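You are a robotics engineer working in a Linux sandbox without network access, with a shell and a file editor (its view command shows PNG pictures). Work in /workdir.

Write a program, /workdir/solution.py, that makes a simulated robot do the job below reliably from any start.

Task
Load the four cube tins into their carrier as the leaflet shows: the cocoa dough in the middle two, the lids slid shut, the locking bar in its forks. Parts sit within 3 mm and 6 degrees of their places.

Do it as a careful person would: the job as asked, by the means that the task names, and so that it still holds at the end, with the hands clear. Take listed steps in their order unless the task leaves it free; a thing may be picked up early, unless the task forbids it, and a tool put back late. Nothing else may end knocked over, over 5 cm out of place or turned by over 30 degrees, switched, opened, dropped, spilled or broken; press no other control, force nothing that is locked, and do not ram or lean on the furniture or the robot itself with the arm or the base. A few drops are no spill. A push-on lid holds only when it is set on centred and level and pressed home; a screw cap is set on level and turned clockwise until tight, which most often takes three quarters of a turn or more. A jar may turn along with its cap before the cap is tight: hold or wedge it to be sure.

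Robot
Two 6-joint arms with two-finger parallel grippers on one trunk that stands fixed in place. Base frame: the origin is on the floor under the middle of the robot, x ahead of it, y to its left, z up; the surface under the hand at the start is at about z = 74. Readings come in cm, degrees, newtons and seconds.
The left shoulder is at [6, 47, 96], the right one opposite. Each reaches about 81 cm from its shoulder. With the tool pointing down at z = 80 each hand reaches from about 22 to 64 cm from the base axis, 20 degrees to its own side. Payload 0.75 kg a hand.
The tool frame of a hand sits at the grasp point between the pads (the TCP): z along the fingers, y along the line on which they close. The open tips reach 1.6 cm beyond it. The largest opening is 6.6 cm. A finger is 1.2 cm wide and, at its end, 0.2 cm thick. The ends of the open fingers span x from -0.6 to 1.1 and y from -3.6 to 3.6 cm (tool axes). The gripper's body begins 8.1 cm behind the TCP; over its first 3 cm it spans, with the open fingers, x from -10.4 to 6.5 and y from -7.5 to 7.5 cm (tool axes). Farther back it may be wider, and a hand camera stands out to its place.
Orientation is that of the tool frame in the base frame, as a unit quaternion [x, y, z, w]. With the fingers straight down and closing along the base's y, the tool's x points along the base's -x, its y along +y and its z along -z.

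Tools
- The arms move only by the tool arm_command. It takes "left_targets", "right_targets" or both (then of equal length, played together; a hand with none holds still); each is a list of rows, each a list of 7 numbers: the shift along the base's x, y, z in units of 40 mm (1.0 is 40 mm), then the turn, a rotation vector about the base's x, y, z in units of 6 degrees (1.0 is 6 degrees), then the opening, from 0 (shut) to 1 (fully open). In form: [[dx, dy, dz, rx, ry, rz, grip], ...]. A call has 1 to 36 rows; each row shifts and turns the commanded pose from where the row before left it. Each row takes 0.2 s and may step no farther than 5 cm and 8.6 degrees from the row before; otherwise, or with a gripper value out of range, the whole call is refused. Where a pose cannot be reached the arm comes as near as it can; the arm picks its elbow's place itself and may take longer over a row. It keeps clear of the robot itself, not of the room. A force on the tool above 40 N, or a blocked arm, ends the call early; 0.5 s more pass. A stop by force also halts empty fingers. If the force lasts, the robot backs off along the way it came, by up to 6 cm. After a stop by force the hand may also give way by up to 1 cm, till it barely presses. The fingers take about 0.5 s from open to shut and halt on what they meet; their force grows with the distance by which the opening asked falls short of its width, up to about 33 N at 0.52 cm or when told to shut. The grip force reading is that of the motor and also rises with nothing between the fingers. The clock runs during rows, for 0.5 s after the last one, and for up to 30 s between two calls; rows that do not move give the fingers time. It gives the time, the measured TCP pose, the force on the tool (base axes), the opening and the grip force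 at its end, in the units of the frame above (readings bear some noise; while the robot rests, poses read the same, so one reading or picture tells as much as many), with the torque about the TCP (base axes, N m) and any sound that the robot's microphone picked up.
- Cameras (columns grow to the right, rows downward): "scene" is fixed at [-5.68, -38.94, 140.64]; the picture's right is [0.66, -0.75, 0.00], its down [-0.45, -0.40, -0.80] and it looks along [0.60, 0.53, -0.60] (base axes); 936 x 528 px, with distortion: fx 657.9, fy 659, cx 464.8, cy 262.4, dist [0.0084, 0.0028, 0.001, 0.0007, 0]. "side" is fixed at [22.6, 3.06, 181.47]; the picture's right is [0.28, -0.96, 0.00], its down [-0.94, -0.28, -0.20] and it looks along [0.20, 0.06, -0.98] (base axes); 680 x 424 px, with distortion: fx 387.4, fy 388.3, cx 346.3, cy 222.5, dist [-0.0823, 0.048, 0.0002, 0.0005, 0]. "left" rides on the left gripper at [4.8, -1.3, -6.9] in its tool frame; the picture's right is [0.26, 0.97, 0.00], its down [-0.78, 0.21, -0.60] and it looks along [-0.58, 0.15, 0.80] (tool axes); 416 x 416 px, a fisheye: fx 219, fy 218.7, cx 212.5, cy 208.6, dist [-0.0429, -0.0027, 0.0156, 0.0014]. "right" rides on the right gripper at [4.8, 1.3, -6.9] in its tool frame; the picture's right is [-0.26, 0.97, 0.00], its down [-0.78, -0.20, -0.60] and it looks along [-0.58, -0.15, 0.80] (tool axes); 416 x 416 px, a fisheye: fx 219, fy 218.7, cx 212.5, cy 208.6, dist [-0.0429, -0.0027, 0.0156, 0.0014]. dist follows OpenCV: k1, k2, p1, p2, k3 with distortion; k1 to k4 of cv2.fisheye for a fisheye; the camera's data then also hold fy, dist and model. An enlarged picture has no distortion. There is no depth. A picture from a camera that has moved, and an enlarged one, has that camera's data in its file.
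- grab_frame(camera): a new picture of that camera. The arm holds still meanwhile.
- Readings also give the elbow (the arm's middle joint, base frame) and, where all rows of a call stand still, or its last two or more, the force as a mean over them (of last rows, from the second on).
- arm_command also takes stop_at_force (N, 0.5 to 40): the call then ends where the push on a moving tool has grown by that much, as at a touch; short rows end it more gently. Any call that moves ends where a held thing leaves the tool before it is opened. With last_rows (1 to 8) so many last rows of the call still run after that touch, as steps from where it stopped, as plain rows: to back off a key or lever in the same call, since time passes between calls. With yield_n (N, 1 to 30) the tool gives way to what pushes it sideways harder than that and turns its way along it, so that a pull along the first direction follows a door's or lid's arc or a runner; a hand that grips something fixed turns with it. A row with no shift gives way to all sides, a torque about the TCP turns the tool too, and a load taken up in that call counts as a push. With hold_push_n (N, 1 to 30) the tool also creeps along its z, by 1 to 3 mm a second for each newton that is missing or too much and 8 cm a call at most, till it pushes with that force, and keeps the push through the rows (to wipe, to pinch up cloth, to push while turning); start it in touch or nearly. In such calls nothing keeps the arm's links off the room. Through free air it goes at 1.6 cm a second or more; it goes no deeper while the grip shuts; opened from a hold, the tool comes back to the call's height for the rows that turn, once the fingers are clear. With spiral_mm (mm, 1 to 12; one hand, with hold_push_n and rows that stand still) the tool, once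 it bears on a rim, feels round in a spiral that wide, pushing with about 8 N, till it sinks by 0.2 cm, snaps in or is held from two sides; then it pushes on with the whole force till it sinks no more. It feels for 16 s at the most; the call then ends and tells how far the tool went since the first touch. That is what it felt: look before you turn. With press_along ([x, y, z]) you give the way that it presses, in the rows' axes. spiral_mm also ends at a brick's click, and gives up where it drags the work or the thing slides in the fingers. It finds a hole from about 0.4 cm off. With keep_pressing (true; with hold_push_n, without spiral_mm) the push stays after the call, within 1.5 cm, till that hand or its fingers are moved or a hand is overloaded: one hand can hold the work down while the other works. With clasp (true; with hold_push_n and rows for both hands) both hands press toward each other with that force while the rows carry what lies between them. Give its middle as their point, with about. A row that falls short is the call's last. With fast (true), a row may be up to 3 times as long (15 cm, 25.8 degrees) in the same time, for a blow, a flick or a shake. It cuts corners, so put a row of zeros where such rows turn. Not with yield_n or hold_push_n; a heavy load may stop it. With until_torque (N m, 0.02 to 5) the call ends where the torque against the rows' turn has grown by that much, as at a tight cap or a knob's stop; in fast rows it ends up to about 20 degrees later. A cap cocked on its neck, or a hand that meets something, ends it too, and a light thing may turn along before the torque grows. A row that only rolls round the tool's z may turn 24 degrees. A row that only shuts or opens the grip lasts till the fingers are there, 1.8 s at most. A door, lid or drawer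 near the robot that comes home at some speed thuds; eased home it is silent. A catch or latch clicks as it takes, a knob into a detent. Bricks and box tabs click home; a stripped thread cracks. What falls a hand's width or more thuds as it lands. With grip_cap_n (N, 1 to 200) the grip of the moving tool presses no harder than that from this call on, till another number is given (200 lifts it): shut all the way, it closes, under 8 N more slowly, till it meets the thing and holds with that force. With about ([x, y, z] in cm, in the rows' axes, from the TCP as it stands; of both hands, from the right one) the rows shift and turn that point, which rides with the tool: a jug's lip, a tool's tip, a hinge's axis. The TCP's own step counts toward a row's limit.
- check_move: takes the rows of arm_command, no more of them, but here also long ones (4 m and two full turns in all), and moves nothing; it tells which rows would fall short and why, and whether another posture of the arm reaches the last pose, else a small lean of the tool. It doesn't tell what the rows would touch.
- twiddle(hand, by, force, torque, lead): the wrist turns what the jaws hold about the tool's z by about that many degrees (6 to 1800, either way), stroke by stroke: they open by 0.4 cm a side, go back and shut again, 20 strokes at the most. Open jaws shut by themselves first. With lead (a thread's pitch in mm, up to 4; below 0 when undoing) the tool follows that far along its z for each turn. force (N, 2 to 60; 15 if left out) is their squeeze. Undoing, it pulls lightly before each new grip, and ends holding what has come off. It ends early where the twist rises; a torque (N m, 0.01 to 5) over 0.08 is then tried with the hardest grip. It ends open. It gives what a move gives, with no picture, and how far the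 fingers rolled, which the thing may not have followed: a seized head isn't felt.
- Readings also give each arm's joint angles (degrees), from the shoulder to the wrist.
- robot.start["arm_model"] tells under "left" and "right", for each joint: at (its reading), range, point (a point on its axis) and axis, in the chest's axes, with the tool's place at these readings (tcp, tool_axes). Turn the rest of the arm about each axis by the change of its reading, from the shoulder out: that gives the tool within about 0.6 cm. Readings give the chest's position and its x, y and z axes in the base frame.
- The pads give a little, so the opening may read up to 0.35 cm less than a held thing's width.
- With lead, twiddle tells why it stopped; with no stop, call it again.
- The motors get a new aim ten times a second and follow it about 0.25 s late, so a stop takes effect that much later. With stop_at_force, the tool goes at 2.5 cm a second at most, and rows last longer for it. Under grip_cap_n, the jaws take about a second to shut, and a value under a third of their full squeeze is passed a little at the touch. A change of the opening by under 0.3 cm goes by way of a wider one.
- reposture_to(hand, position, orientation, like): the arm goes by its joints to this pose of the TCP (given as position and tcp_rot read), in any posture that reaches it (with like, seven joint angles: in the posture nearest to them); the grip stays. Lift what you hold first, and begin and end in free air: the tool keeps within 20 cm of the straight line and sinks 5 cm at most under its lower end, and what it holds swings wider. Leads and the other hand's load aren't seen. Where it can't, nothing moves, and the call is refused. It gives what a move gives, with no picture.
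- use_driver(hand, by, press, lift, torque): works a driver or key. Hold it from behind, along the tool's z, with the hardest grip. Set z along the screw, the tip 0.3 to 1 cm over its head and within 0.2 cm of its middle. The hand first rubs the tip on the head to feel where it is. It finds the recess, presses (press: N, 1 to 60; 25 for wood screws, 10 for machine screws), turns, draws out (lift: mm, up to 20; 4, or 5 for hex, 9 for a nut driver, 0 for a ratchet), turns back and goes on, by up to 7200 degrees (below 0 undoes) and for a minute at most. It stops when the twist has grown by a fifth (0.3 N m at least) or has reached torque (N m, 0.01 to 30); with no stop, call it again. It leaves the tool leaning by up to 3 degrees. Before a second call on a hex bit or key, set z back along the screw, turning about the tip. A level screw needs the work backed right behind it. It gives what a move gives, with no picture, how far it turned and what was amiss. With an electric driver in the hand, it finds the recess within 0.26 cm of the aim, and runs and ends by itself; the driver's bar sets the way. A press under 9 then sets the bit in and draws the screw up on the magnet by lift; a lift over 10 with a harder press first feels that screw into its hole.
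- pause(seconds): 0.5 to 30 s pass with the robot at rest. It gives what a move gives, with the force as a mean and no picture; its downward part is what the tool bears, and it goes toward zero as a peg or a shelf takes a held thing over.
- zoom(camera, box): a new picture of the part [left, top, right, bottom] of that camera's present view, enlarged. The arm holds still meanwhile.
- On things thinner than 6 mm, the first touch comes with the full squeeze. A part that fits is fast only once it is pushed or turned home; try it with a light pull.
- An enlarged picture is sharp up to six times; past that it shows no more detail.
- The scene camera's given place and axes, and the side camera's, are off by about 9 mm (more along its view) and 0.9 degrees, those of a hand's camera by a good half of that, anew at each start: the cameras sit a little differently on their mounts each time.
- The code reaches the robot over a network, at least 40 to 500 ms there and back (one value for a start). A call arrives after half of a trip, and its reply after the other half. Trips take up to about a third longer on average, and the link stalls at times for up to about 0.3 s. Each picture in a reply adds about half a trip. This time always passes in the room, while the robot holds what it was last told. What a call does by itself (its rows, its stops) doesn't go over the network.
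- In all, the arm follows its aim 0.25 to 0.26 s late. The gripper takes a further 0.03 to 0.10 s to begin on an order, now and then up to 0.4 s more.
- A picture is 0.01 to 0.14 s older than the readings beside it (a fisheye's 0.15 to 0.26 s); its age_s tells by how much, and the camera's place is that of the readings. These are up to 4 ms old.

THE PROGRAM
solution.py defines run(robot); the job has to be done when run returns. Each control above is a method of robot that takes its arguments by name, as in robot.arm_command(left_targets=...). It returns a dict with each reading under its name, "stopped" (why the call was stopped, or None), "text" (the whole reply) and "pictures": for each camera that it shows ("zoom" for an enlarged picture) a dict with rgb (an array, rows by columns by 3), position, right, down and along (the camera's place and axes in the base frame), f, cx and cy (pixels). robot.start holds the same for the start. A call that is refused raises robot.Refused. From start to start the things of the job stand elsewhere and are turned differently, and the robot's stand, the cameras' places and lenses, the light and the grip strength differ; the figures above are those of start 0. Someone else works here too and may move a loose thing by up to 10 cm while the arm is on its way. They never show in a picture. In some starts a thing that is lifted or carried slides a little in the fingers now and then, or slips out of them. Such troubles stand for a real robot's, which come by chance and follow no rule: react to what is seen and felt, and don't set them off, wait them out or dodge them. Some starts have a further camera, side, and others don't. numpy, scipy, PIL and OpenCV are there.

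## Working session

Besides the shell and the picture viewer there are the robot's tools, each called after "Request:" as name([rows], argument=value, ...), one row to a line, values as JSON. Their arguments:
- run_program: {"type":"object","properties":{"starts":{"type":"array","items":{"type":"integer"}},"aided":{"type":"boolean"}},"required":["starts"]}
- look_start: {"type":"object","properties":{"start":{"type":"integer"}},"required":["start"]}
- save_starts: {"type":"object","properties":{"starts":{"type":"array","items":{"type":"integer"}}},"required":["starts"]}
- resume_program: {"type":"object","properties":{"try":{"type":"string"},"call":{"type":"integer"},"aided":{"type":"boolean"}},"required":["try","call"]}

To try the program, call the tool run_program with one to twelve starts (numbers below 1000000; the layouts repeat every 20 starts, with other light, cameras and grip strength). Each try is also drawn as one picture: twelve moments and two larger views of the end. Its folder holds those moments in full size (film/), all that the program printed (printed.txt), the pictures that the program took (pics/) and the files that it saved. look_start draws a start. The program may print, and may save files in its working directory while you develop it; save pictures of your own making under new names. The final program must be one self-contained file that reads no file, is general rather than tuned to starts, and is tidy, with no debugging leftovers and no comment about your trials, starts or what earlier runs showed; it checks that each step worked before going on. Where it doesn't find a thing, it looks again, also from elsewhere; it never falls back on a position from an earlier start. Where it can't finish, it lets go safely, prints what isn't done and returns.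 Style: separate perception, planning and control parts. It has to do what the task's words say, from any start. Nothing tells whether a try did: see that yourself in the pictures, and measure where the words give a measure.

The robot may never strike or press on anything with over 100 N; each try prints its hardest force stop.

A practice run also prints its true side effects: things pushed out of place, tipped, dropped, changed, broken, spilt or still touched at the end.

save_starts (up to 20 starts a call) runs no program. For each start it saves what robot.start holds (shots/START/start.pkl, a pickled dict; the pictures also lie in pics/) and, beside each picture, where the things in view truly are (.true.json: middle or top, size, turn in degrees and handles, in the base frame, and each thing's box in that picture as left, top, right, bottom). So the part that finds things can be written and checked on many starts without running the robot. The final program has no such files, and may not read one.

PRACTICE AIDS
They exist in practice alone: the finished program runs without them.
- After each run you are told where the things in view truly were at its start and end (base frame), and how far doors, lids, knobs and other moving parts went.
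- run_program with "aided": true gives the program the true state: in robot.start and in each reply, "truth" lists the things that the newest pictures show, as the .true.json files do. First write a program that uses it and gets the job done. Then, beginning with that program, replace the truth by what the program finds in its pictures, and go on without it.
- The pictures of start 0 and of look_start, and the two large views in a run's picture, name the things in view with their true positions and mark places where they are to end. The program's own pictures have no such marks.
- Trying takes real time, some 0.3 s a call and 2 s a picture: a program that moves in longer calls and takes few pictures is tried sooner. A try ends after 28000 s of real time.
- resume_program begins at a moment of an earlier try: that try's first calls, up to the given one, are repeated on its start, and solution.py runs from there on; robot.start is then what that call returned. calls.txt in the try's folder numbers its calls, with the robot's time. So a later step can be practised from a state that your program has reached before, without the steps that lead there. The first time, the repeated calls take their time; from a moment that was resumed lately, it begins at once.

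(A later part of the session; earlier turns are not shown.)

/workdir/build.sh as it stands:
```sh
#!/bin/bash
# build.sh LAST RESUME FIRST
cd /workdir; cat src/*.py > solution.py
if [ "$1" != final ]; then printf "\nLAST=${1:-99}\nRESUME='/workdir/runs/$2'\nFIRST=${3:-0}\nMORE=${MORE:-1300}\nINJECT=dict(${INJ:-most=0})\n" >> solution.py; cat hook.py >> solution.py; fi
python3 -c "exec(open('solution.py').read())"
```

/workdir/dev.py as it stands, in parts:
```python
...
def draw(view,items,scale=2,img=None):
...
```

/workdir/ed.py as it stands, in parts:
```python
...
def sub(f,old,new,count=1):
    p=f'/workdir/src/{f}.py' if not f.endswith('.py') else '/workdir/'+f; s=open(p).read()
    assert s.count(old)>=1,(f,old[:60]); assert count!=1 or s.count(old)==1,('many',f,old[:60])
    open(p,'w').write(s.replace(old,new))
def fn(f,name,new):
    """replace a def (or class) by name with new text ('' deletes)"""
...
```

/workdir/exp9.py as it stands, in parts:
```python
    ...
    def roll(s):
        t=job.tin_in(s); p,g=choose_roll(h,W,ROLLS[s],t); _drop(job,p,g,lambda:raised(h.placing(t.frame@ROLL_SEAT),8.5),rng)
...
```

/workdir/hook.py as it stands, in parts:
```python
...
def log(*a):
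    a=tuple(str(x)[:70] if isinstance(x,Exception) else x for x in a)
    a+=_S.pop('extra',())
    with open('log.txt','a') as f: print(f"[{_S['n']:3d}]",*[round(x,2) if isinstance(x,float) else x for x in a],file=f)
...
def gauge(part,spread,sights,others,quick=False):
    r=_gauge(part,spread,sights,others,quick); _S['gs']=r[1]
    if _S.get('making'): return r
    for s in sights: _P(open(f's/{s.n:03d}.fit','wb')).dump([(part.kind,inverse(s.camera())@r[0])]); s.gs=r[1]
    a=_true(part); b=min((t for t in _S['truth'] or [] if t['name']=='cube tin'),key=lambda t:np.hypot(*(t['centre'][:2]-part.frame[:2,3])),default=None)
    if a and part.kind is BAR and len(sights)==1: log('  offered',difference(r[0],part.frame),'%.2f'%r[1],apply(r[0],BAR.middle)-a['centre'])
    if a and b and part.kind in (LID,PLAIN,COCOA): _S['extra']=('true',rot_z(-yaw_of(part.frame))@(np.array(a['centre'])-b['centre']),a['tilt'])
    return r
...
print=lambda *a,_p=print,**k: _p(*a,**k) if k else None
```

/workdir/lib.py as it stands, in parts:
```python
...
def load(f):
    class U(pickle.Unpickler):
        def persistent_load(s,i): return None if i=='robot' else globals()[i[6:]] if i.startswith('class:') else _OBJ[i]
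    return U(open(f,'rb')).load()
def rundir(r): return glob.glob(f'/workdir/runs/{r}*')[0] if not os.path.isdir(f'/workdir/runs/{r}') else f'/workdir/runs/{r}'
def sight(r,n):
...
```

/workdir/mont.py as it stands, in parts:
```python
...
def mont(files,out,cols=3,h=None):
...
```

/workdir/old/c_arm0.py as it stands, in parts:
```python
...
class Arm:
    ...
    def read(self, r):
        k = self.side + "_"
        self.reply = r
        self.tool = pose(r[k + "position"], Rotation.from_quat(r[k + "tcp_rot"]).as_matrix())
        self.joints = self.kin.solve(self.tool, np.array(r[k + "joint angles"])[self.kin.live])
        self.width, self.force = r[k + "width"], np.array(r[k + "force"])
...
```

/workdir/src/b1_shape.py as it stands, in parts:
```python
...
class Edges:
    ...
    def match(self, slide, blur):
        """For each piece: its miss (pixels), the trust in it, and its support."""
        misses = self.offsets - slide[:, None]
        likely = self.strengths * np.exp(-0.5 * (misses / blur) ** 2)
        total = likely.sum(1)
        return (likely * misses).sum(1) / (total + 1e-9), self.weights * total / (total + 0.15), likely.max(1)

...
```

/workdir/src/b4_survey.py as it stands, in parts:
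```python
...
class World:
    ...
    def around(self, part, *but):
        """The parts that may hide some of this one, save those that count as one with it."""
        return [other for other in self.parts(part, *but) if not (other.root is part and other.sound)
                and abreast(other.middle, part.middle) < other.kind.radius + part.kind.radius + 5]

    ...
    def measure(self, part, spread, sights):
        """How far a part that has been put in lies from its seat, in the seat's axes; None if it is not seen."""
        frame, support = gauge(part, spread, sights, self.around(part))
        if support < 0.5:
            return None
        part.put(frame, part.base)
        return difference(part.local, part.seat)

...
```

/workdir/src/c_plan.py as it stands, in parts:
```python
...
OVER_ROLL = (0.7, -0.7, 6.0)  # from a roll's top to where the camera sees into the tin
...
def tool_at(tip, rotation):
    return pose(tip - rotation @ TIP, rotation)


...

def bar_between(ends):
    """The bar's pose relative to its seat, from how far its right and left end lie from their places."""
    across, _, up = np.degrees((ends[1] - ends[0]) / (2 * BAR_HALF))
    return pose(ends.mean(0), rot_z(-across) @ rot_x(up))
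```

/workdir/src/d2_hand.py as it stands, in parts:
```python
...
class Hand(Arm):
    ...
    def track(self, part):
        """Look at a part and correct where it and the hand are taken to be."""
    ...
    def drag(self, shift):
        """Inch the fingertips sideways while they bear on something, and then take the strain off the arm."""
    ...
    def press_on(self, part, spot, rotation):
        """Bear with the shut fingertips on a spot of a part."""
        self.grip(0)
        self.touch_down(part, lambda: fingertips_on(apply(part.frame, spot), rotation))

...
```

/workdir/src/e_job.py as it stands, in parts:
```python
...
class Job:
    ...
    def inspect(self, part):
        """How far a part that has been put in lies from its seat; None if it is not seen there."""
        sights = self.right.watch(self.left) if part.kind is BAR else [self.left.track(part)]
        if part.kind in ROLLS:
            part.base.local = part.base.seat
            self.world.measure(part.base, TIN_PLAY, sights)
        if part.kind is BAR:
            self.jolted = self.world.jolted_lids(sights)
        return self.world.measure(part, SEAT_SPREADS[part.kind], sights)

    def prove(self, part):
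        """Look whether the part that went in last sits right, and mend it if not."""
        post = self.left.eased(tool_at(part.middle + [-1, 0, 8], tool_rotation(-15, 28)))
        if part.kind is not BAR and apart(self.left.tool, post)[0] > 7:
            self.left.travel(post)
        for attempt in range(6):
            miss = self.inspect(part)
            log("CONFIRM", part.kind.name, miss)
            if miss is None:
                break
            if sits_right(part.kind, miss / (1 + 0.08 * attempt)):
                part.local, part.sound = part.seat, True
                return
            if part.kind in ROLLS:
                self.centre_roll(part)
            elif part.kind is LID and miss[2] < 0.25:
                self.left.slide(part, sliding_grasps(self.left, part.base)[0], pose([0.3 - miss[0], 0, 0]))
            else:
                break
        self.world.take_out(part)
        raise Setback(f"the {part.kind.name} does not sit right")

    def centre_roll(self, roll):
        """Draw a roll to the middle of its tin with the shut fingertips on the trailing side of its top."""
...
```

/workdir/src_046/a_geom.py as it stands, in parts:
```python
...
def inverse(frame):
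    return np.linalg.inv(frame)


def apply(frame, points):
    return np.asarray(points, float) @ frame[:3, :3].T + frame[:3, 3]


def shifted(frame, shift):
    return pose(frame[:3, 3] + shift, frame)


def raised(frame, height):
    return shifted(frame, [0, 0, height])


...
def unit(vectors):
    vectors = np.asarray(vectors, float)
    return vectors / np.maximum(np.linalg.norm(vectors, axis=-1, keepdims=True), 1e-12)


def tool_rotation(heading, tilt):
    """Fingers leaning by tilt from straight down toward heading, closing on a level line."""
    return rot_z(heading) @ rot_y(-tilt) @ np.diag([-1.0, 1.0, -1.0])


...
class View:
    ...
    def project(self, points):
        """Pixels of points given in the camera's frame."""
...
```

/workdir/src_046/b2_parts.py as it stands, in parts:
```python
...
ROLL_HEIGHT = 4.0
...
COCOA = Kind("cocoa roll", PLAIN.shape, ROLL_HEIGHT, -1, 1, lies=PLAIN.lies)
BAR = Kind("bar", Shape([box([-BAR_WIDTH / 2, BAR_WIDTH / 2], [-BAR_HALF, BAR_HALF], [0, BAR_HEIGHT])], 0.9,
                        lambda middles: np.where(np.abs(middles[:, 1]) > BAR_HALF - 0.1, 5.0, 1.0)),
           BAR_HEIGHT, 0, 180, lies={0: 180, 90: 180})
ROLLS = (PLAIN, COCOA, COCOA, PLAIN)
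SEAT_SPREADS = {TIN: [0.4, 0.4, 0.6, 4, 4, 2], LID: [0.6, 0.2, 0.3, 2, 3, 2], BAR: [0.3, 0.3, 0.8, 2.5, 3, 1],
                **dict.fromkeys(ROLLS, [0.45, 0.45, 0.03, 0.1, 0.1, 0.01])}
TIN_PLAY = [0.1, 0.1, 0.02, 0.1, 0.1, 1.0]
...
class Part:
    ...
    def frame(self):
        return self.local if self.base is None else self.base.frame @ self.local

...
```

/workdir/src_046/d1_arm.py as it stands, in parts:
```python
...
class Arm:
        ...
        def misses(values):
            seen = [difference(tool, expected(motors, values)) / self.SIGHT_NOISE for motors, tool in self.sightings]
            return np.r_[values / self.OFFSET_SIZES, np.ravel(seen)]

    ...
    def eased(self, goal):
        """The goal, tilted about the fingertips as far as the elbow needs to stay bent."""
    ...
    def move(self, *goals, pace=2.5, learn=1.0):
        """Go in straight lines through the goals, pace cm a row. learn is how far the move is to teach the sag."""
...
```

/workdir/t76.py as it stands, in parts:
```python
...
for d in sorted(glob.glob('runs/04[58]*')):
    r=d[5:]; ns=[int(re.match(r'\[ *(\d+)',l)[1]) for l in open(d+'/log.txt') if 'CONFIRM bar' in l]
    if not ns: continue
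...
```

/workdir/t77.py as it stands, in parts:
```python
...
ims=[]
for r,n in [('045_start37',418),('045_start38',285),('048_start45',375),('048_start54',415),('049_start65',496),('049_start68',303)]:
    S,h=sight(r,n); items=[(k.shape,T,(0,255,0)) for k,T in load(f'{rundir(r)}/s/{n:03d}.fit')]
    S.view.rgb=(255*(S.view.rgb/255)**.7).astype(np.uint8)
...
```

View /workdir/pics/a.png

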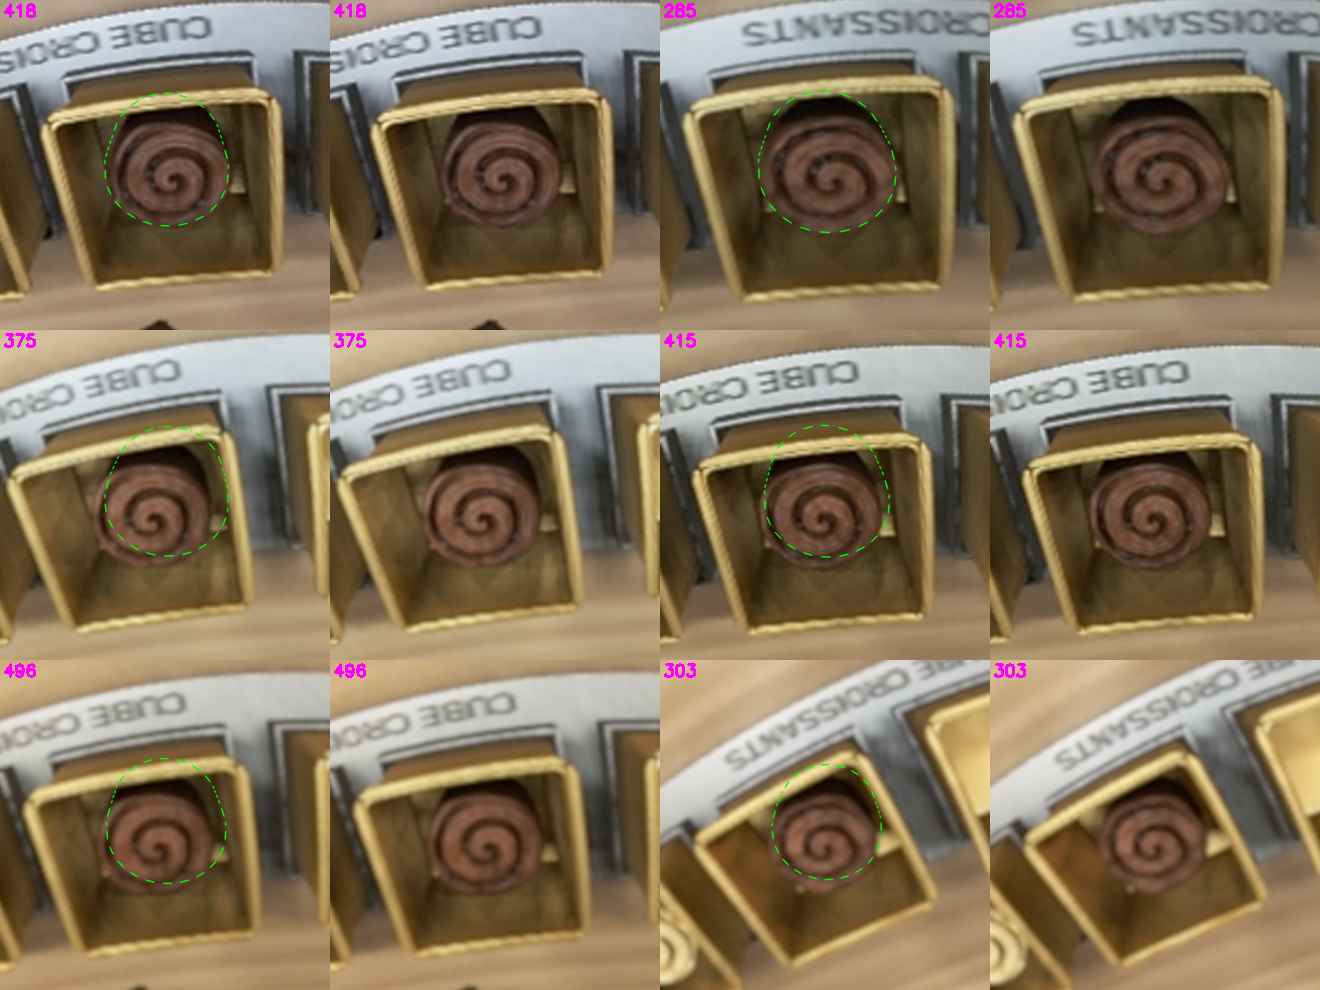

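```bash
cd /workdir && export OMP_NUM_THREADS=1 OPENBLAS_NUM_THREADS=1 && sed -n '/^class View/,$p' src/a_geom.py | head -60 && cat > t78.py <<'E'
from lib import *
ims=[]
for r,n in [('045_start37',418),('045_start38',285),('048_start45',375),('048_start54',415),('049_start65',496),('049_start68',303),('048_start45',413),('048_start45',439),('048_start54',616),('049_start67',302),('049_start67',309),('049_start67',387)]:
    S,h=sight(r,n); items=[(k.shape,T,(0,255,0)) for k,T in load(f'{rundir(r)}/s/{n:03d}.fit')]
    rgb=(255*(S.view.rgb/255)**.7).astype(np.uint8)
    c=S.view.project(apply(items[0][1],np.array([[0,0,3.]])))[0]; SC=1.3
    a,b=int((c[0]-90)*SC),max(0,int((c[1]-90)*SC)); w=int(180*SC)
    for it,p in ((items,rgb),([],np.clip(128+300*S.view.yellow,0,255).astype(np.uint8)[...,None].repeat(3,2))):
        S.view.rgb=p
        im=draw(S.view,it,SC)[b:b+w,a:a+w].copy(); cv2.putText(im,str(n),(3,16),0,.55,(255,0,255),2); ims.append(im)
mont(ims,'pics/a.png',6)
E
python3 t78.py
```

```text
class View:
    """One picture with its lens; frame is the camera's pose as the robot reports it."""

    def __init__(self, picture):
        self.rgb = np.asarray(picture["rgb"])
        self.height, self.width = self.rgb.shape[:2]
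        axes = np.array([picture["right"], picture["down"], picture["along"]], float).T
        self.frame = pose(picture["position"], Rotation.from_matrix(axes).as_matrix())
        self.focal = np.array([picture["f"], picture.get("fy", picture["f"])], float)
        self.centre = np.array([picture["cx"], picture["cy"]], float)
        self.dist = None if picture.get("dist") is None else np.array(picture["dist"], float)
        self.fisheye = picture.get("model") == "fisheye"
        self.tones = np.log(cv2.GaussianBlur(self.rgb.astype(np.float32), (0, 0), 0.7) + 60)
        yellow = np.log(cv2.GaussianBlur(self.rgb.astype(np.float32), (0, 0), 1.0) + 6) @ np.float32([-1.4, 2.4, -1])
        self.yellow = yellow - np.median(yellow[(self.rgb.max(2) > 60) & (np.abs(yellow) < 0.3)])

    def shows(self, pixels, border=4):
        inside = ((pixels > border) & (pixels < [self.width - border - 1, self.height - border - 1])).all(-1)
        return inside & (np.linalg.norm((pixels - self.centre) / self.focal, axis=-1) < 1.03) if self.fisheye else inside

    @staticmethod
    def sample(image, pixels):
        return cv2.remap(image, pixels.astype(np.float32), None, cv2.INTER_LINEAR, borderMode=cv2.BORDER_REPLICATE)

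    def _bend(self, theta):
        return theta * np.polyval(np.r_[self.dist[::-1], 1.0], theta ** 2)

    def _distort(self, xy):
        k1, k2, p1, p2, k3 = self.dist
        x, y = xy[..., 0], xy[..., 1]
        r2 = np.minimum(x * x + y * y, 2.0)
        gain = 1 + r2 * (k1 + r2 * (k2 + r2 * k3))
        return np.stack([x * gain + 2 * p1 * x * y + p2 * (r2 + 2 * x * x),
                         y * gain + 2 * p2 * x * y + p1 * (r2 + 2 * y * y)], -1)

    def project(self, points):
        """Pixels of points given in the camera's frame."""
        points = np.asarray(points, float)
        if self.fisheye:
            radius = np.maximum(np.hypot(points[..., :1], points[..., 1:2]), 1e-9)
            xy = points[..., :2] / radius * self._bend(np.minimum(np.arctan2(radius, points[..., 2:]), 1.5))
        else:
            xy = points[..., :2] / np.maximum(points[..., 2:], 0.05)
            if self.dist is not None:
                xy = self._distort(xy)
        return xy * self.focal + self.centre

    def rays(self, pixels):
        """Unit rays of pixels, in the camera's frame."""
        seen = (np.asarray(pixels, float) - self.centre) / self.focal
        if self.fisheye:
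            bent = np.maximum(np.linalg.norm(seen, axis=-1, keepdims=True), 1e-9)
            grid = np.linspace(0, 1.5, 600)
            theta = np.interp(bent, self._bend(grid), grid)
            return np.concatenate([seen / bent * np.sin(theta), np.cos(theta)], -1)
        xy = seen
        if self.dist is not None:
            for _ in range(8):
                xy = xy + seen - self._distort(xy)
        return unit(np.concatenate([xy, np.ones_like(xy[..., :1])], -1))
```

View /workdir/pics/a.png

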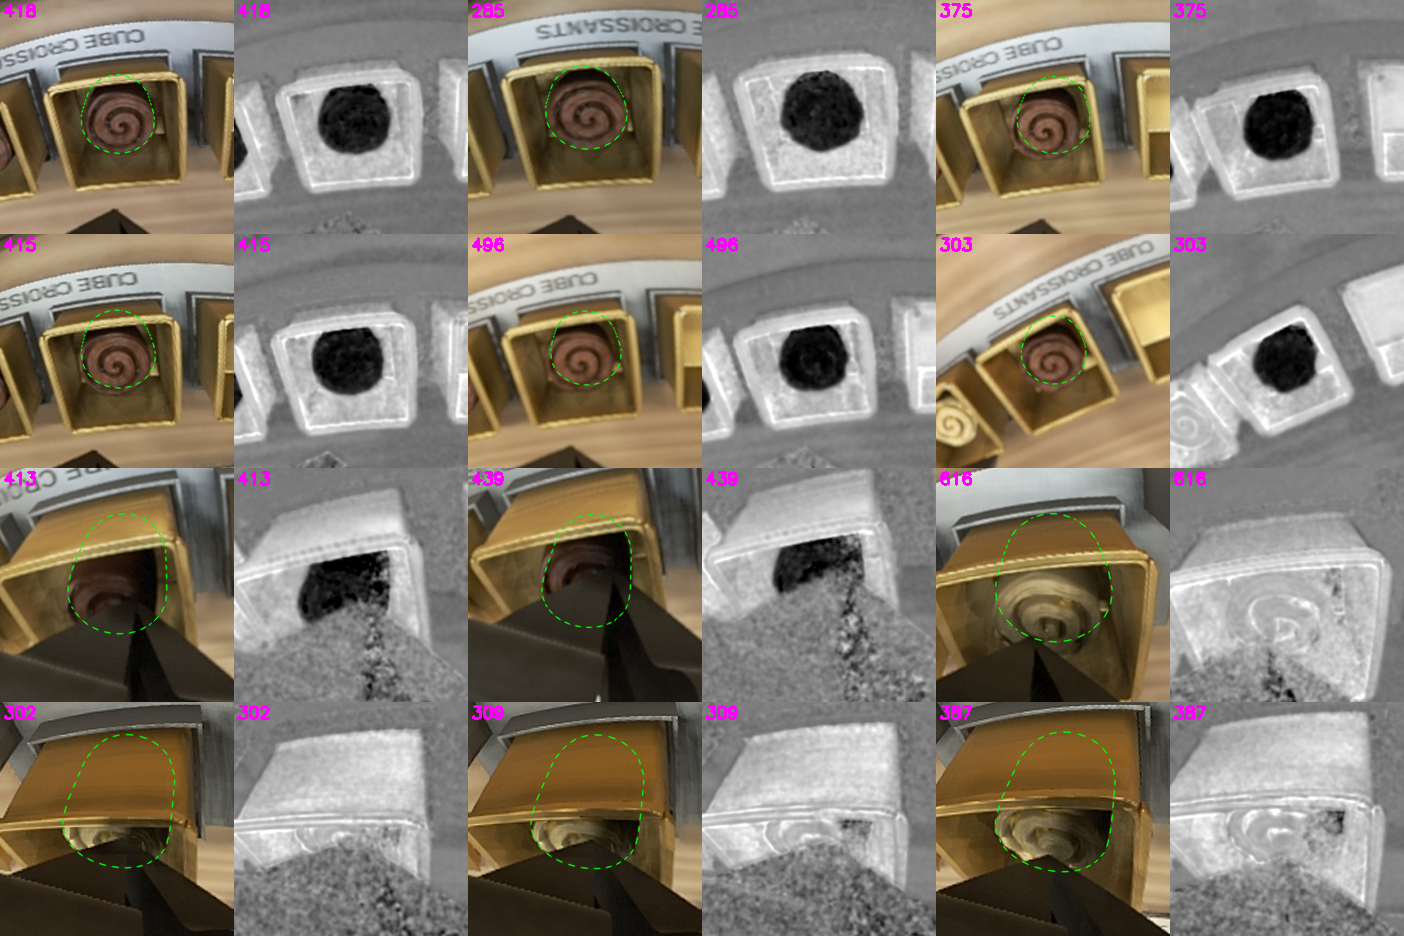

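```bash
cd /workdir && export OMP_NUM_THREADS=1 OPENBLAS_NUM_THREADS=1 && cat > t79.py <<'E'
from lib import *
import re
rows=[]
for d in sorted(glob.glob('runs/04[589]*'))[int(sys.argv[1])::2]:
    r=d[5:]
    for l in open(d+'/log.txt'):
        m=re.match(r'\[ *(\d+)\] CONFIRM cocoa roll \[(.*?)\] true \[(.*?)\]',l)
        if not m: continue
        n=int(m[1]); S,h=sight(r,n); W=h.world; roll=W.loaded[-1]
        h.track(roll); roll.base.local=roll.base.seat; W.measure(roll.base,TIN_PLAY,[S])
        t=np.array(m[3].split()[:2],float); out=[np.array(m[2].split()[:2],float)-t]; sup=[]
        for lo,g in ((.25,.5),(.5,.3),(.12,1)):
            S.view.tones=(g*np.clip(S.view.yellow,-lo,lo))[...,None].repeat(3,2)
            f,s=gauge(roll,SEAT_SPREADS[roll.kind],[S],W.around(roll)); out.append((inverse(roll.base.frame)@f)[:2,3]-t); sup.append(s)
        rows.append(np.r_[np.ravel(out),sup])
        if np.linalg.norm(out,axis=1).max()>.17: print(r,n,rows[-1])
rows=np.array(rows); print(len(rows),rows.mean(0),'\n',rows.std(0),'\n',rows.min(0))
E
np=1; (python3 t79.py 0 > /tmp/o0 &  python3 t79.py 1 > /tmp/o1; wait); cat /tmp/o0 /tmp/o1
```

```text
045_start35 352 [ 0.12 -0.07  0.12 -0.14  0.11 -0.15  0.13 -0.13  0.63  0.52  0.72]
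045_start37 418 [-0.19 -0.15 -0.04 -0.06 -0.04 -0.06 -0.03 -0.05  0.70  0.59  0.73]
048_start34 349 [ 0.17  0.00  0.18 -0.01  0.18 -0.01  0.19 -0.00  0.63  0.53  0.67]
049_start68 303 [-0.31  0.38  0.08  0.00  0.07 -0.00  0.10 -0.01  0.63  0.55  0.67]
47 [-0.01  0.01  0.03 -0.05  0.03 -0.06  0.04 -0.05  0.69  0.58  0.75] 
 [ 0.08  0.08  0.06  0.05  0.06  0.05  0.06  0.05  0.05  0.05  0.04] 
 [-0.31 -0.15 -0.13 -0.15 -0.13 -0.16 -0.10 -0.15  0.57  0.45  0.65]
045_start38 285 [-0.18 -0.14  0.01 -0.08  0.01 -0.09  0.00 -0.08  0.63  0.54  0.66]
048_start45 375 [-0.33  0.51  0.08 -0.08  0.06 -0.08  0.09 -0.08  0.70  0.57  0.78]
048_start54 415 [-0.44  0.21 -0.01 -0.07 -0.02 -0.08 -0.01 -0.07  0.76  0.65  0.80]
048_start58 245 [ 0.09 -0.02  0.14 -0.09  0.13 -0.10  0.15 -0.09  0.59  0.47  0.67]
049_start61 248 [ 0.03 -0.09  0.04 -0.18  0.05 -0.19  0.05 -0.17  0.62  0.49  0.73]
049_start65 496 [-0.48  0.30 -0.04 -0.13 -0.04 -0.14 -0.03 -0.12  0.65  0.53  0.74]
049_start65 526 [-0.15 -0.15 -0.00 -0.12  0.02 -0.12 -0.01 -0.13  0.66  0.53  0.72]
54 [-0.03  0.02  0.03 -0.06  0.03 -0.07  0.04 -0.06  0.69  0.58  0.74] 
 [ 0.12  0.11  0.05  0.05  0.05  0.05  0.05  0.05  0.06  0.06  0.05] 
 [-0.48 -0.15 -0.07 -0.18 -0.08 -0.19 -0.07 -0.17  0.49  0.40  0.57]
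```

```bash
cd /workdir && export OMP_NUM_THREADS=1 OPENBLAS_NUM_THREADS=1 && python3 - <<'E'
s=open('t79.py').read()
a=s.index("        for lo,g in"); b=s.index("        rows.append")
s=s[:a]+'''        T=S.view.tones; H=np.clip(S.view.yellow,-.15,.15)[...,None]
        for tones in (T*[.5,0,.5]+H*[0,1.5,0],T*[1,0,1]+H*[0,1.,0],T+H*[-.7,1.0,-.3]):
            S.view.tones=tones.astype(np.float32)
            f,s=gauge(roll,SEAT_SPREADS[roll.kind],[S],W.around(roll)); out.append((inverse(roll.base.frame)@f)[:2,3]-t); sup.append(s)
'''+s[b:]
open('t79.py','w').write(s)
E
(python3 t79.py 0 > /tmp/o0 &  python3 t79.py 1 > /tmp/o1; wait); cat /tmp/o0 /tmp/o1
```

```text
045_start35 352 [ 0.12 -0.07  0.13 -0.12  0.11 -0.09  0.11 -0.09  0.76  0.81  0.84]
045_start37 418 [-0.19 -0.15 -0.04 -0.05 -0.07 -0.06 -0.06 -0.05  0.75  0.74  0.79]
048_start34 349 [ 0.17  0.00  0.18  0.00  0.16 -0.00  0.16  0.00  0.73  0.79  0.82]
049_start68 303 [-0.31  0.38  0.10 -0.01  0.08  0.01  0.08  0.01  0.75  0.74  0.75]
47 [-0.01  0.01  0.03 -0.04  0.01 -0.02  0.02 -0.02  0.79  0.78  0.81] 
 [ 0.08  0.08  0.06  0.05  0.06  0.05  0.06  0.04  0.04  0.03  0.03] 
 [-0.31 -0.15 -0.11 -0.14 -0.10 -0.11 -0.10 -0.11  0.69  0.71  0.74]
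045_start38 285 [-0.18 -0.14 -0.02 -0.08 -0.06 -0.08 -0.06 -0.08  0.73  0.75  0.79]
048_start45 375 [-0.33  0.51  0.09 -0.08  0.07 -0.06  0.07 -0.06  0.79  0.75  0.80]
048_start54 415 [-0.44  0.21 -0.01 -0.06 -0.01 -0.05 -0.00 -0.05  0.81  0.78  0.82]
049_start65 496 [-0.48  0.30 -0.03 -0.12 -0.05 -0.11 -0.04 -0.11  0.74  0.75  0.79]
049_start65 526 [-0.15 -0.15 -0.02 -0.13 -0.07 -0.11 -0.06 -0.11  0.74  0.77  0.80]
54 [-0.03  0.02  0.03 -0.05  0.00 -0.03  0.01 -0.03  0.78  0.79  0.82] 
 [ 0.12  0.11  0.05  0.05  0.05  0.05  0.05  0.05  0.03  0.02  0.02] 
 [-0.48 -0.15 -0.08 -0.16 -0.10 -0.13 -0.10 -0.13  0.70  0.74  0.78]
```

```bash
cd /workdir && cp -r src src_049 && python3 - <<'E'
from ed import *
sub('a_geom','''    def shows(self, pixels''','''    def stress_tint(self):
        """Make the borders between tints stand out, for a dark part in the shade."""
        self.tones = self.tones + np.clip(self.yellow, -0.15, 0.15)[..., None] * np.float32([-0.7, 1.0, -0.3])

    def shows(self, pixels''')
sub('e_job','''        if part.kind is BAR:
            self.jolted''','''        if part.kind is COCOA:
            sights[0].view.stress_tint()
        if part.kind is BAR:
            self.jolted''')
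sub('e_job','''        for attempt in range(6):
            miss = self.inspect(part)''','''        misses = []
        for attempt in range(9):
            miss = self.inspect(part)''')
sub('e_job','miss / (1 + 0.08 * attempt)','miss / (1 + 0.04 * attempt)')
sub('e_job','''            if part.kind in ROLLS:
                self.centre_roll(part)''','''            misses.append(miss[:2])
            if part.kind in ROLLS:
                self.centre_roll(part, centring_shift(misses))''')
fn('e_job','centre_roll','''    def centre_roll(self, roll, shift):
        """Draw a roll to the middle of its tin with the shut fingertips on the trailing side of its top."""
        hand = self.left
        rotation = hand.eased(tool_at(roll.middle + [1.5, 0, 2], tool_rotation(-30, 15)))[:3, :3]
        hand.press_on(roll, np.r_[-0.6 * unit(shift), ROLL_HEIGHT], rotation)
        hand.drag(roll.base.frame[:3, :2] @ shift)
        roll.local = roll.seat
        hand.move(raised(hand.tool, 2.5), shifted(hand.tool, OVER_ROLL), pace=2.6)
''')
sub('c_plan','''def bar_between(''','''def centring_shift(misses):
    """How to draw a roll that had these misses in turn. Its tin has play, so a miss that lasts takes a longer draw."""
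    way = unit(misses[-1])
    lasting = list(itertools.takewhile(lambda miss: unit(miss) @ way > 0.6, misses[-2::-1]))
    return -0.9 * misses[-1] - 0.1 * min(len(lasting), 3) * way


def bar_between(''')
E
grep -n "def centre_roll" -B3 -A14 src/e_job.py; grep "== load_roll\|== close_tin 8" runs/049_start67/log.txt
```

```text
134-        self.world.take_out(part)
135-        raise Setback(f"the {part.kind.name} does not sit right")
136-
137:    def centre_roll(self, roll, shift):
138-        """Draw a roll to the middle of its tin with the shut fingertips on the trailing side of its top."""
139-        hand = self.left
140-        rotation = hand.eased(tool_at(roll.middle + [1.5, 0, 2], tool_rotation(-30, 15)))[:3, :3]
141-        hand.press_on(roll, np.r_[-0.6 * unit(shift), ROLL_HEIGHT], rotation)
142-        hand.drag(roll.base.frame[:3, :2] @ shift)
143-        roll.local = roll.seat
144-        hand.move(raised(hand.tool, 2.5), shifted(hand.tool, OVER_ROLL), pace=2.6)
145-
146-    def relay_lid(self, hand, lid, grasp, place):
147-        self.left.travel(REST["left"])
148-        hand.pick(lid, grasp)
149-        hand.set_down(place)
150-        hand.track(lid)
151-        lid.sound = True
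[237] == load_roll 4 t 585.9 real 1109
[454] == load_roll 5 t 884.0 real 1526
[560] == load_roll 6 t 1036.7 real 1694
[592] == load_roll 7 t 1099.4 real 1752
[670] == close_tin 8 t 1216.5 real 1858
```

```bash
cd /workdir && INJ="most=0,off=.35" MORE=1000 ./build.sh 8
```

```text
(no output)
```

Request:
run_program(starts=[67,65,71,72,73,74,75,76], aided=true)

```text
start 67: the program ran to its end; ended at 885 s after 495 calls; force stops 0; side effects: none; picture: runs/050_start67/film.png
truly, at the start (base frame, cm): tin carrier middle [62.2, 17.7, 77.2], turned -89.0 degrees; cube tin middle [48.3, 39.2, 76.7], turned -101.0 degrees; frozen plain dough roll middle [40.2, 30.0, 76.4], turned -92.0 degrees; sliding lid middle [50.5, 3.6, 75.4], turned -106.0 degrees; cube tin middle [38.6, 41.0, 76.7], turned -61.0 degrees; frozen cocoa dough roll middle [39.8, 16.0, 76.4], turned -22.0 degrees; sliding lid middle [46.6, -20.6, 75.4], turned -95.0 degrees; cube tin middle [59.8, 39.6, 76.7], turned -90.0 degrees; frozen cocoa dough roll middle [39.5, 9.0, 76.4], turned 48.0 degrees; sliding lid middle [47.9, -7.1, 75.4], turned -102.0 degrees; cube tin middle [60.0, 50.0, 76.7], turned -116.0 degrees; frozen plain dough roll middle [40.0, 23.0, 76.4], turned 118.0 degrees; sliding lid middle [63.6, -13.4, 75.4], turned -103.0 degrees; locking bar middle [70.5, 17.0, 74.8], turned -90.0 degrees; dough tray middle [39.9, 19.5, 74.4], turned -92.0 degrees; valve cage middle [46.5, -28.5, 75.5], turned -90.0 degrees
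truly, at the end (base frame, cm): tin carrier middle [60.6, 18.1, 77.2], turned -93.0 degrees; cube tin middle [61.0, 14.3, 77.1], turned -93.0 degrees; frozen plain dough roll middle [60.5, 6.7, 76.7], turned -140.0 degrees; sliding lid middle [50.5, 3.6, 75.4], turned -106.0 degrees; cube tin middle [60.5, 6.7, 77.1], turned -93.0 degrees; frozen cocoa dough roll middle [61.2, 14.4, 76.7], turned -50.0 degrees; sliding lid middle [46.6, -20.6, 75.4], turned -95.0 degrees; cube tin middle [61.8, 29.5, 77.1], turned 177.0 degrees; frozen cocoa dough roll middle [61.2, 21.8, 76.7], turned 20.0 degrees; sliding lid middle [47.9, -7.1, 75.4], turned -102.0 degrees; cube tin middle [61.3, 21.9, 77.1], turned -93.0 degrees; frozen plain dough roll middle [61.9, 29.6, 76.7], turned 90.0 degrees; sliding lid middle [63.6, -13.4, 75.4], turned -103.0 degrees; locking bar middle [53.0, 29.0, 74.8], turned -94.0 degrees; leaflet middle [83.0, 18.9, 87.3], turned -88.0 degrees; valve cage middle [46.5, -28.5, 75.5], turned -90.0 degrees

start 65: the program ran to its end; ended at 1022 s after 684 calls; force stops 0; side effects: none; picture: runs/050_start65/film.png
truly, at the start (base frame, cm): tin carrier middle [59.2, 16.5, 77.2], turned -88.0 degrees; cube tin middle [41.3, 41.2, 76.7], turned -85.0 degrees; frozen plain dough roll middle [45.9, 31.0, 76.4], turned -95.0 degrees; sliding lid middle [44.7, -1.8, 75.4], turned -110.0 degrees; cube tin middle [41.8, 50.7, 76.7], turned -101.0 degrees; frozen cocoa dough roll middle [44.7, 17.0, 76.4], turned -25.0 degrees; sliding lid middle [42.9, -13.9, 75.4], turned -69.0 degrees; cube tin middle [57.2, 40.7, 76.7], turned -74.0 degrees; frozen cocoa dough roll middle [44.1, 10.1, 76.4], turned 45.0 degrees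; sliding lid middle [55.8, -6.4, 75.4], turned -91.0 degrees; cube tin middle [60.5, 51.6, 76.7], turned -115.0 degrees; frozen plain dough roll middle [45.3, 24.0, 76.4], turned 115.0 degrees; sliding lid middle [55.3, -16.6, 75.4], turned -59.0 degrees; locking bar middle [67.8, 12.0, 74.8], turned -90.0 degrees; valve cage middle [46.5, -28.5, 75.5], turned -90.0 degrees; dough tray middle [45.0, 20.5, 74.4], turned -95.0 degrees
truly, at the end (base frame, cm): tin carrier middle [57.4, 17.4, 77.2], turned -93.0 degrees; cube tin middle [57.7, 13.6, 77.1], turned -93.0 degrees; frozen plain dough roll middle [57.5, 6.0, 76.7], turned -98.0 degrees; sliding lid middle [44.7, -1.8, 75.4], turned -110.0 degrees; cube tin middle [58.1, 21.3, 77.1], turned -93.0 degrees; frozen cocoa dough roll middle [57.8, 13.5, 76.7], turned -54.0 degrees; sliding lid middle [42.9, -13.9, 75.4], turned -69.0 degrees; cube tin middle [57.3, 6.1, 77.1], turned -93.0 degrees; frozen cocoa dough roll middle [58.1, 21.3, 76.7], turned 15.0 degrees; sliding lid middle [55.8, -6.4, 75.4], turned -91.0 degrees; cube tin middle [58.6, 28.7, 77.1], turned -93.0 degrees; frozen plain dough roll middle [58.5, 28.8, 76.7], turned 89.0 degrees; sliding lid middle [55.3, -16.6, 75.4], turned -59.0 degrees; locking bar middle [37.7, 19.1, 74.8], turned -89.0 degrees; dough tray middle [45.0, 20.6, 74.4], turned -95.0 degrees; leaflet middle [83.1, 26.7, 87.3], turned -87.0 degrees

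start 71: the program ran to its end; ended at 817 s after 476 calls; force stops 0; side effects: none; picture: runs/050_start71/film.png
truly, at the start (base frame, cm): tin carrier middle [56.6, 17.2, 77.2], turned -88.0 degrees; cube tin middle [39.9, 36.1, 76.7], turned -83.0 degrees; frozen plain dough roll middle [41.3, 25.8, 76.4], turned -80.0 degrees; sliding lid middle [41.7, -5.8, 75.4], turned -97.0 degrees; cube tin middle [48.2, 48.9, 76.7], turned -95.0 degrees; frozen cocoa dough roll middle [43.7, 12.0, 76.4], turned -10.0 degrees; sliding lid middle [40.7, -16.5, 75.4], turned -104.0 degrees; cube tin middle [51.2, 39.5, 76.7], turned -93.0 degrees; frozen cocoa dough roll middle [44.9, 5.1, 76.4], turned 60.0 degrees; sliding lid middle [59.9, -5.8, 75.4], turned -87.0 degrees; cube tin middle [69.0, 46.3, 76.7], turned -112.0 degrees; frozen plain dough roll middle [42.5, 18.9, 76.4], turned 130.0 degrees; sliding lid middle [68.3, -14.7, 75.4], turned -80.0 degrees; locking bar middle [67.4, 12.6, 74.8], turned -92.0 degrees; dough tray middle [43.1, 15.5, 74.4], turned -80.0 degrees; valve cage middle [46.5, -28.5, 75.5], turned -90.0 degrees
truly, at the end (base frame, cm): tin carrier middle [57.0, 17.5, 77.2], turned -88.0 degrees; cube tin middle [58.0, 6.0, 77.1], turned -88.0 degrees; frozen plain dough roll middle [58.1, 6.0, 76.7], turned -79.0 degrees; sliding lid middle [41.7, -5.8, 75.4], turned -97.0 degrees; cube tin middle [57.7, 13.6, 77.1], turned -88.0 degrees; frozen cocoa dough roll middle [57.6, 13.7, 76.7], turned -33.0 degrees; sliding lid middle [40.7, -16.5, 75.4], turned -104.0 degrees; cube tin middle [57.5, 21.3, 77.1], turned -88.0 degrees; frozen cocoa dough roll middle [57.6, 21.2, 76.7], turned 34.0 degrees;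 sliding lid middle [59.9, -5.8, 75.4], turned -87.0 degrees; cube tin middle [57.2, 28.9, 77.1], turned -88.0 degrees; frozen plain dough roll middle [57.2, 28.8, 76.7], turned 106.0 degrees; sliding lid middle [68.3, -14.7, 75.4], turned -80.0 degrees; locking bar middle [49.7, 18.1, 74.8], turned -84.0 degrees; dough tray middle [43.1, 15.5, 74.4], turned -80.0 degrees; leaflet middle [82.8, 18.1, 87.3], turned -89.0 degrees

start 72: the program ran to its end; ended at 1109 s after 592 calls; force stops 0; side effects: none; picture: runs/050_start72/film.png
truly, at the start (base frame, cm): tin carrier middle [59.6, 16.8, 77.2], turned -91.0 degrees; cube tin middle [43.5, 40.2, 76.7], turned -82.0 degrees; frozen plain dough roll middle [45.2, 29.9, 76.4], turned -105.0 degrees; sliding lid middle [38.5, -1.6, 75.4], turned -98.0 degrees; cube tin middle [45.7, 53.0, 76.7], turned -126.0 degrees; frozen cocoa dough roll middle [41.6, 16.4, 76.4], turned -35.0 degrees; sliding lid middle [45.8, -12.3, 75.4], turned -116.0 degrees; cube tin middle [52.4, 40.6, 76.7], turned -97.0 degrees; frozen cocoa dough roll middle [39.8, 9.6, 76.4], turned 35.0 degrees; sliding lid middle [60.7, -6.2, 75.4], turned -78.0 degrees; cube tin middle [56.3, 53.9, 76.7], turned -72.0 degrees; frozen plain dough roll middle [43.4, 23.1, 76.4], turned 105.0 degrees; sliding lid middle [57.6, -16.7, 75.4], turned -62.0 degrees; locking bar middle [70.0, 22.9, 74.8], turned -89.0 degrees; dough tray middle [42.5, 19.8, 74.4], turned -105.0 degrees; valve cage middle [46.5, -28.5, 75.5], turned -90.0 degrees
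truly, at the end (base frame, cm): tin carrier middle [61.7, 23.2, 77.2], turned -91.0 degrees; cube tin middle [62.2, 19.4, 77.1], turned -91.0 degrees; frozen plain dough roll middle [62.1, 11.8, 76.7], turned -108.0 degrees; sliding lid middle [38.5, -1.6, 75.4], turned -98.0 degrees; cube tin middle [62.0, 11.9, 77.1], turned -91.0 degrees; frozen cocoa dough roll middle [62.3, 19.3, 76.7], turned -62.0 degrees; sliding lid middle [45.8, -12.3, 75.4], turned -116.0 degrees; cube tin middle [62.3, 27.1, 77.1], turned -91.0 degrees; frozen cocoa dough roll middle [62.1, 27.0, 76.7], turned 7.0 degrees; sliding lid middle [60.7, -6.2, 75.4], turned -78.0 degrees; cube tin middle [62.5, 34.7, 77.1], turned -91.0 degrees; frozen plain dough roll middle [62.5, 34.7, 76.7], turned 77.0 degrees; sliding lid middle [57.6, -16.7, 75.4], turned -62.0 degrees; locking bar middle [52.8, 18.7, 74.8], turned -89.0 degrees; dough tray middle [42.5, 19.8, 74.4], turned -105.0 degrees; valve cage middle [46.5, -28.5, 75.5], turned -90.0 degrees

start 73: the program ran to its end; ended at 919 s after 603 calls; force stops 0; side effects: none; picture: runs/050_start73/film.png
truly, at the start (base frame, cm): tin carrier middle [62.0, 17.1, 77.2], turned -88.0 degrees; cube tin middle [44.6, 38.0, 76.7], turned -63.0 degrees; frozen plain dough roll middle [44.1, 26.2, 76.4], turned -97.0 degrees; sliding lid middle [39.5, -5.9, 75.4], turned -103.0 degrees; cube tin middle [45.6, 48.3, 76.7], turned -74.0 degrees; frozen cocoa dough roll middle [42.4, 12.3, 76.4], turned -27.0 degrees; sliding lid middle [40.4, -15.0, 75.4], turned -92.0 degrees; cube tin middle [64.5, 40.5, 76.7], turned -79.0 degrees; frozen cocoa dough roll middle [41.5, 5.3, 76.4], turned 43.0 degrees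; sliding lid middle [51.4, -5.7, 75.4], turned -84.0 degrees; cube tin middle [57.0, 51.4, 76.7], turned -114.0 degrees; frozen plain dough roll middle [43.3, 19.2, 76.4], turned 113.0 degrees; sliding lid middle [66.8, -10.0, 75.4], turned -67.0 degrees; locking bar middle [70.1, 17.5, 74.8], turned -87.0 degrees; dough tray middle [42.8, 15.8, 74.4], turned -97.0 degrees; valve cage middle [46.5, -28.5, 75.5], turned -90.0 degrees
truly, at the end (base frame, cm): tin carrier middle [56.4, 19.1, 77.2], turned -86.0 degrees; cube tin middle [57.7, 7.8, 77.1], turned -86.0 degrees; frozen plain dough roll middle [57.7, 7.6, 76.7], turned -119.0 degrees; sliding lid middle [39.5, -5.9, 75.4], turned -103.0 degrees; cube tin middle [57.1, 15.4, 77.1], turned -86.0 degrees; frozen cocoa dough roll middle [57.2, 15.3, 76.7], turned -49.0 degrees; sliding lid middle [40.4, -15.0, 75.4], turned -92.0 degrees; cube tin middle [56.3, 30.5, 77.1], turned -87.0 degrees; frozen cocoa dough roll middle [56.5, 23.0, 76.7], turned 21.0 degrees; sliding lid middle [51.4, -5.7, 75.4], turned -84.0 degrees; cube tin middle [56.7, 23.0, 77.1], turned -86.0 degrees; frozen plain dough roll middle [56.2, 30.4, 76.7], turned 90.0 degrees; sliding lid middle [66.8, -10.0, 75.4], turned -67.0 degrees; locking bar middle [35.6, 26.2, 74.8], turned -89.0 degrees; dough tray middle [42.8, 15.8, 74.4], turned -97.0 degrees; valve cage middle [46.5, -28.5, 75.5], turned -90.0 degrees

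start 74: the program ran to its end; ended at 1244 s after 599 calls; force stops 0; side effects: none; picture: runs/050_start74/film.png
truly, at the start (base frame, cm): tin carrier middle [62.6, 17.1, 77.2], turned -87.0 degrees; cube tin middle [40.6, 40.1, 76.7], turned -73.0 degrees; frozen plain dough roll middle [37.2, 29.2, 76.4], turned -74.0 degrees; sliding lid middle [47.7, -2.3, 75.4], turned -96.0 degrees; cube tin middle [47.6, 54.0, 76.7], turned -79.0 degrees; frozen cocoa dough roll middle [41.1, 15.8, 76.4], turned -4.0 degrees; sliding lid middle [38.0, -9.3, 75.4], turned -118.0 degrees; cube tin middle [58.4, 39.7, 76.7], turned -84.0 degrees; frozen cocoa dough roll middle [43.1, 9.1, 76.4], turned 66.0 degrees; sliding lid middle [59.4, -5.8, 75.4], turned -81.0 degrees; cube tin middle [59.7, 51.8, 76.7], turned -84.0 degrees; frozen plain dough roll middle [39.2, 22.5, 76.4], turned 136.0 degrees; sliding lid middle [49.7, -11.0, 75.4], turned -91.0 degrees; locking bar middle [70.4, 22.5, 74.8], turned -90.0 degrees; dough tray middle [40.1, 19.2, 74.4], turned -74.0 degrees; valve cage middle [46.5, -28.5, 75.5], turned -90.0 degrees
truly, at the end (base frame, cm): tin carrier middle [59.5, 17.5, 77.2], turned -96.0 degrees; cube tin middle [58.9, 6.2, 77.1], turned -96.0 degrees; frozen plain dough roll middle [58.9, 6.1, 76.7], turned -127.0 degrees; sliding lid middle [47.7, -2.3, 75.4], turned -96.0 degrees; cube tin middle [59.6, 13.8, 77.1], turned -96.0 degrees; frozen cocoa dough roll middle [59.7, 13.8, 76.7], turned -33.0 degrees; sliding lid middle [38.0, -9.3, 75.4], turned -118.0 degrees; cube tin middle [61.3, 28.9, 77.1], turned -96.0 degrees; frozen cocoa dough roll middle [60.5, 21.2, 76.7], turned 36.0 degrees; sliding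 lid middle [59.4, -5.8, 75.4], turned -81.0 degrees; cube tin middle [60.4, 21.2, 77.1], turned -96.0 degrees; frozen plain dough roll middle [61.3, 28.9, 76.7], turned 104.0 degrees; sliding lid middle [49.7, -11.0, 75.4], turned -91.0 degrees; locking bar middle [51.7, 24.4, 74.8], turned -90.0 degrees; leaflet middle [82.9, 12.9, 87.3], turned -90.0 degrees; dough tray middle [40.2, 19.2, 74.4], turned -74.0 degrees

start 75: the program ran to its end; ended at 826 s after 482 calls; force stops 0; side effects: none; picture: runs/050_start75/film.png
truly, at the start (base frame, cm): tin carrier middle [56.3, 17.4, 77.2], turned -85.0 degrees; cube tin middle [42.7, 36.3, 76.7], turned -80.0 degrees; frozen plain dough roll middle [42.4, 25.0, 76.4], turned -102.0 degrees; sliding lid middle [43.3, -6.9, 75.4], turned -96.0 degrees; cube tin middle [47.7, 52.1, 76.7], turned -124.0 degrees; frozen cocoa dough roll middle [39.4, 11.3, 76.4], turned -32.0 degrees; sliding lid middle [40.5, -17.1, 75.4], turned -121.0 degrees; cube tin middle [65.5, 43.6, 76.7], turned -70.0 degrees; frozen cocoa dough roll middle [37.9, 4.5, 76.4], turned 38.0 degrees; sliding lid middle [55.9, -6.7, 75.4], turned -88.0 degrees; cube tin middle [58.6, 52.9, 76.7], turned -64.0 degrees; frozen plain dough roll middle [40.9, 18.2, 76.4], turned 108.0 degrees; sliding lid middle [54.9, -15.6, 75.4], turned -95.0 degrees; locking bar middle [67.1, 12.6, 74.8], turned -84.0 degrees; dough tray middle [40.1, 14.7, 74.4], turned -102.0 degrees; valve cage middle [46.5, -28.5, 75.5], turned -90.0 degrees
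truly, at the end (base frame, cm): tin carrier middle [56.3, 17.5, 77.2], turned -85.0 degrees; cube tin middle [57.7, 6.1, 77.1], turned -85.0 degrees; frozen plain dough roll middle [57.7, 6.0, 76.7], turned -122.0 degrees; sliding lid middle [43.3, -6.9, 75.4], turned -96.0 degrees; cube tin middle [57.2, 13.7, 77.1], turned -85.0 degrees; frozen cocoa dough roll middle [57.2, 13.6, 76.7], turned -53.0 degrees; sliding lid middle [40.5, -17.1, 75.4], turned -121.0 degrees; cube tin middle [55.9, 28.9, 77.1], turned -85.0 degrees; frozen cocoa dough roll middle [56.4, 21.5, 76.7], turned 17.0 degrees; sliding lid middle [55.9, -6.7, 75.4], turned -88.0 degrees; cube tin middle [56.5, 21.3, 77.1], turned -85.0 degrees; frozen plain dough roll middle [55.9, 28.8, 76.7], turned 87.0 degrees; sliding lid middle [54.9, -15.6, 75.4], turned -95.0 degrees; locking bar middle [64.1, 28.3, 74.8], turned -74.0 degrees; dough tray middle [40.1, 14.7, 74.4], turned -102.0 degrees; leaflet middle [83.2, 20.6, 87.3], turned -92.0 degrees

start 76: the program ran to its end; ended at 748 s after 515 calls; force stops 0; side effects: none; picture: runs/050_start76/film.png
truly, at the start (base frame, cm): tin carrier middle [56.7, 16.8, 77.2], turned -90.0 degrees; cube tin middle [47.4, 38.2, 76.7], turned -83.0 degrees; frozen plain dough roll middle [38.5, 24.1, 76.4], turned -71.0 degrees; sliding lid middle [45.2, -7.3, 75.4], turned -89.0 degrees; cube tin middle [43.6, 50.1, 76.7], turned -114.0 degrees; frozen cocoa dough roll middle [43.0, 10.9, 76.4], turned -1.0 degrees; sliding lid middle [35.2, -11.9, 75.4], turned -103.0 degrees; cube tin middle [65.6, 44.9, 76.7], turned -93.0 degrees; frozen cocoa dough roll middle [45.2, 4.2, 76.4], turned 69.0 degrees; sliding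 lid middle [55.8, -6.6, 75.4], turned -100.0 degrees; cube tin middle [55.1, 53.1, 76.7], turned -82.0 degrees; frozen plain dough roll middle [40.7, 17.5, 76.4], turned 139.0 degrees; sliding lid middle [66.1, -15.0, 75.4], turned -82.0 degrees; locking bar middle [64.3, 9.5, 74.8], turned -88.0 degrees; dough tray middle [41.8, 14.2, 74.4], turned -71.0 degrees; valve cage middle [46.5, -28.5, 75.5], turned -90.0 degrees
truly, at the end (base frame, cm): tin carrier middle [56.7, 16.8, 77.2], turned -90.0 degrees; cube tin middle [57.2, 13.0, 77.1], turned -90.0 degrees; frozen plain dough roll middle [57.4, 5.4, 76.7], turned -118.0 degrees; sliding lid middle [45.2, -7.3, 75.4], turned -89.0 degrees; cube tin middle [57.2, 5.5, 77.1], turned -90.0 degrees; frozen cocoa dough roll middle [57.2, 12.9, 76.7], turned -26.0 degrees; sliding lid middle [35.2, -11.9, 75.4], turned -103.0 degrees; cube tin middle [57.3, 28.3, 77.1], turned -90.0 degrees; frozen cocoa dough roll middle [57.2, 20.6, 76.7], turned 42.0 degrees; sliding lid middle [55.8, -6.6, 75.4], turned -100.0 degrees; cube tin middle [57.2, 20.7, 77.1], turned -90.0 degrees; frozen plain dough roll middle [57.1, 28.3, 76.7], turned 114.0 degrees; sliding lid middle [66.1, -15.0, 75.4], turned -82.0 degrees; locking bar middle [43.6, 27.0, 74.8], turned -69.0 degrees; dough tray middle [41.8, 14.2, 74.4], turned -71.0 degrees; valve cage middle [46.5, -28.5, 75.5], turned -90.0 degrees
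```

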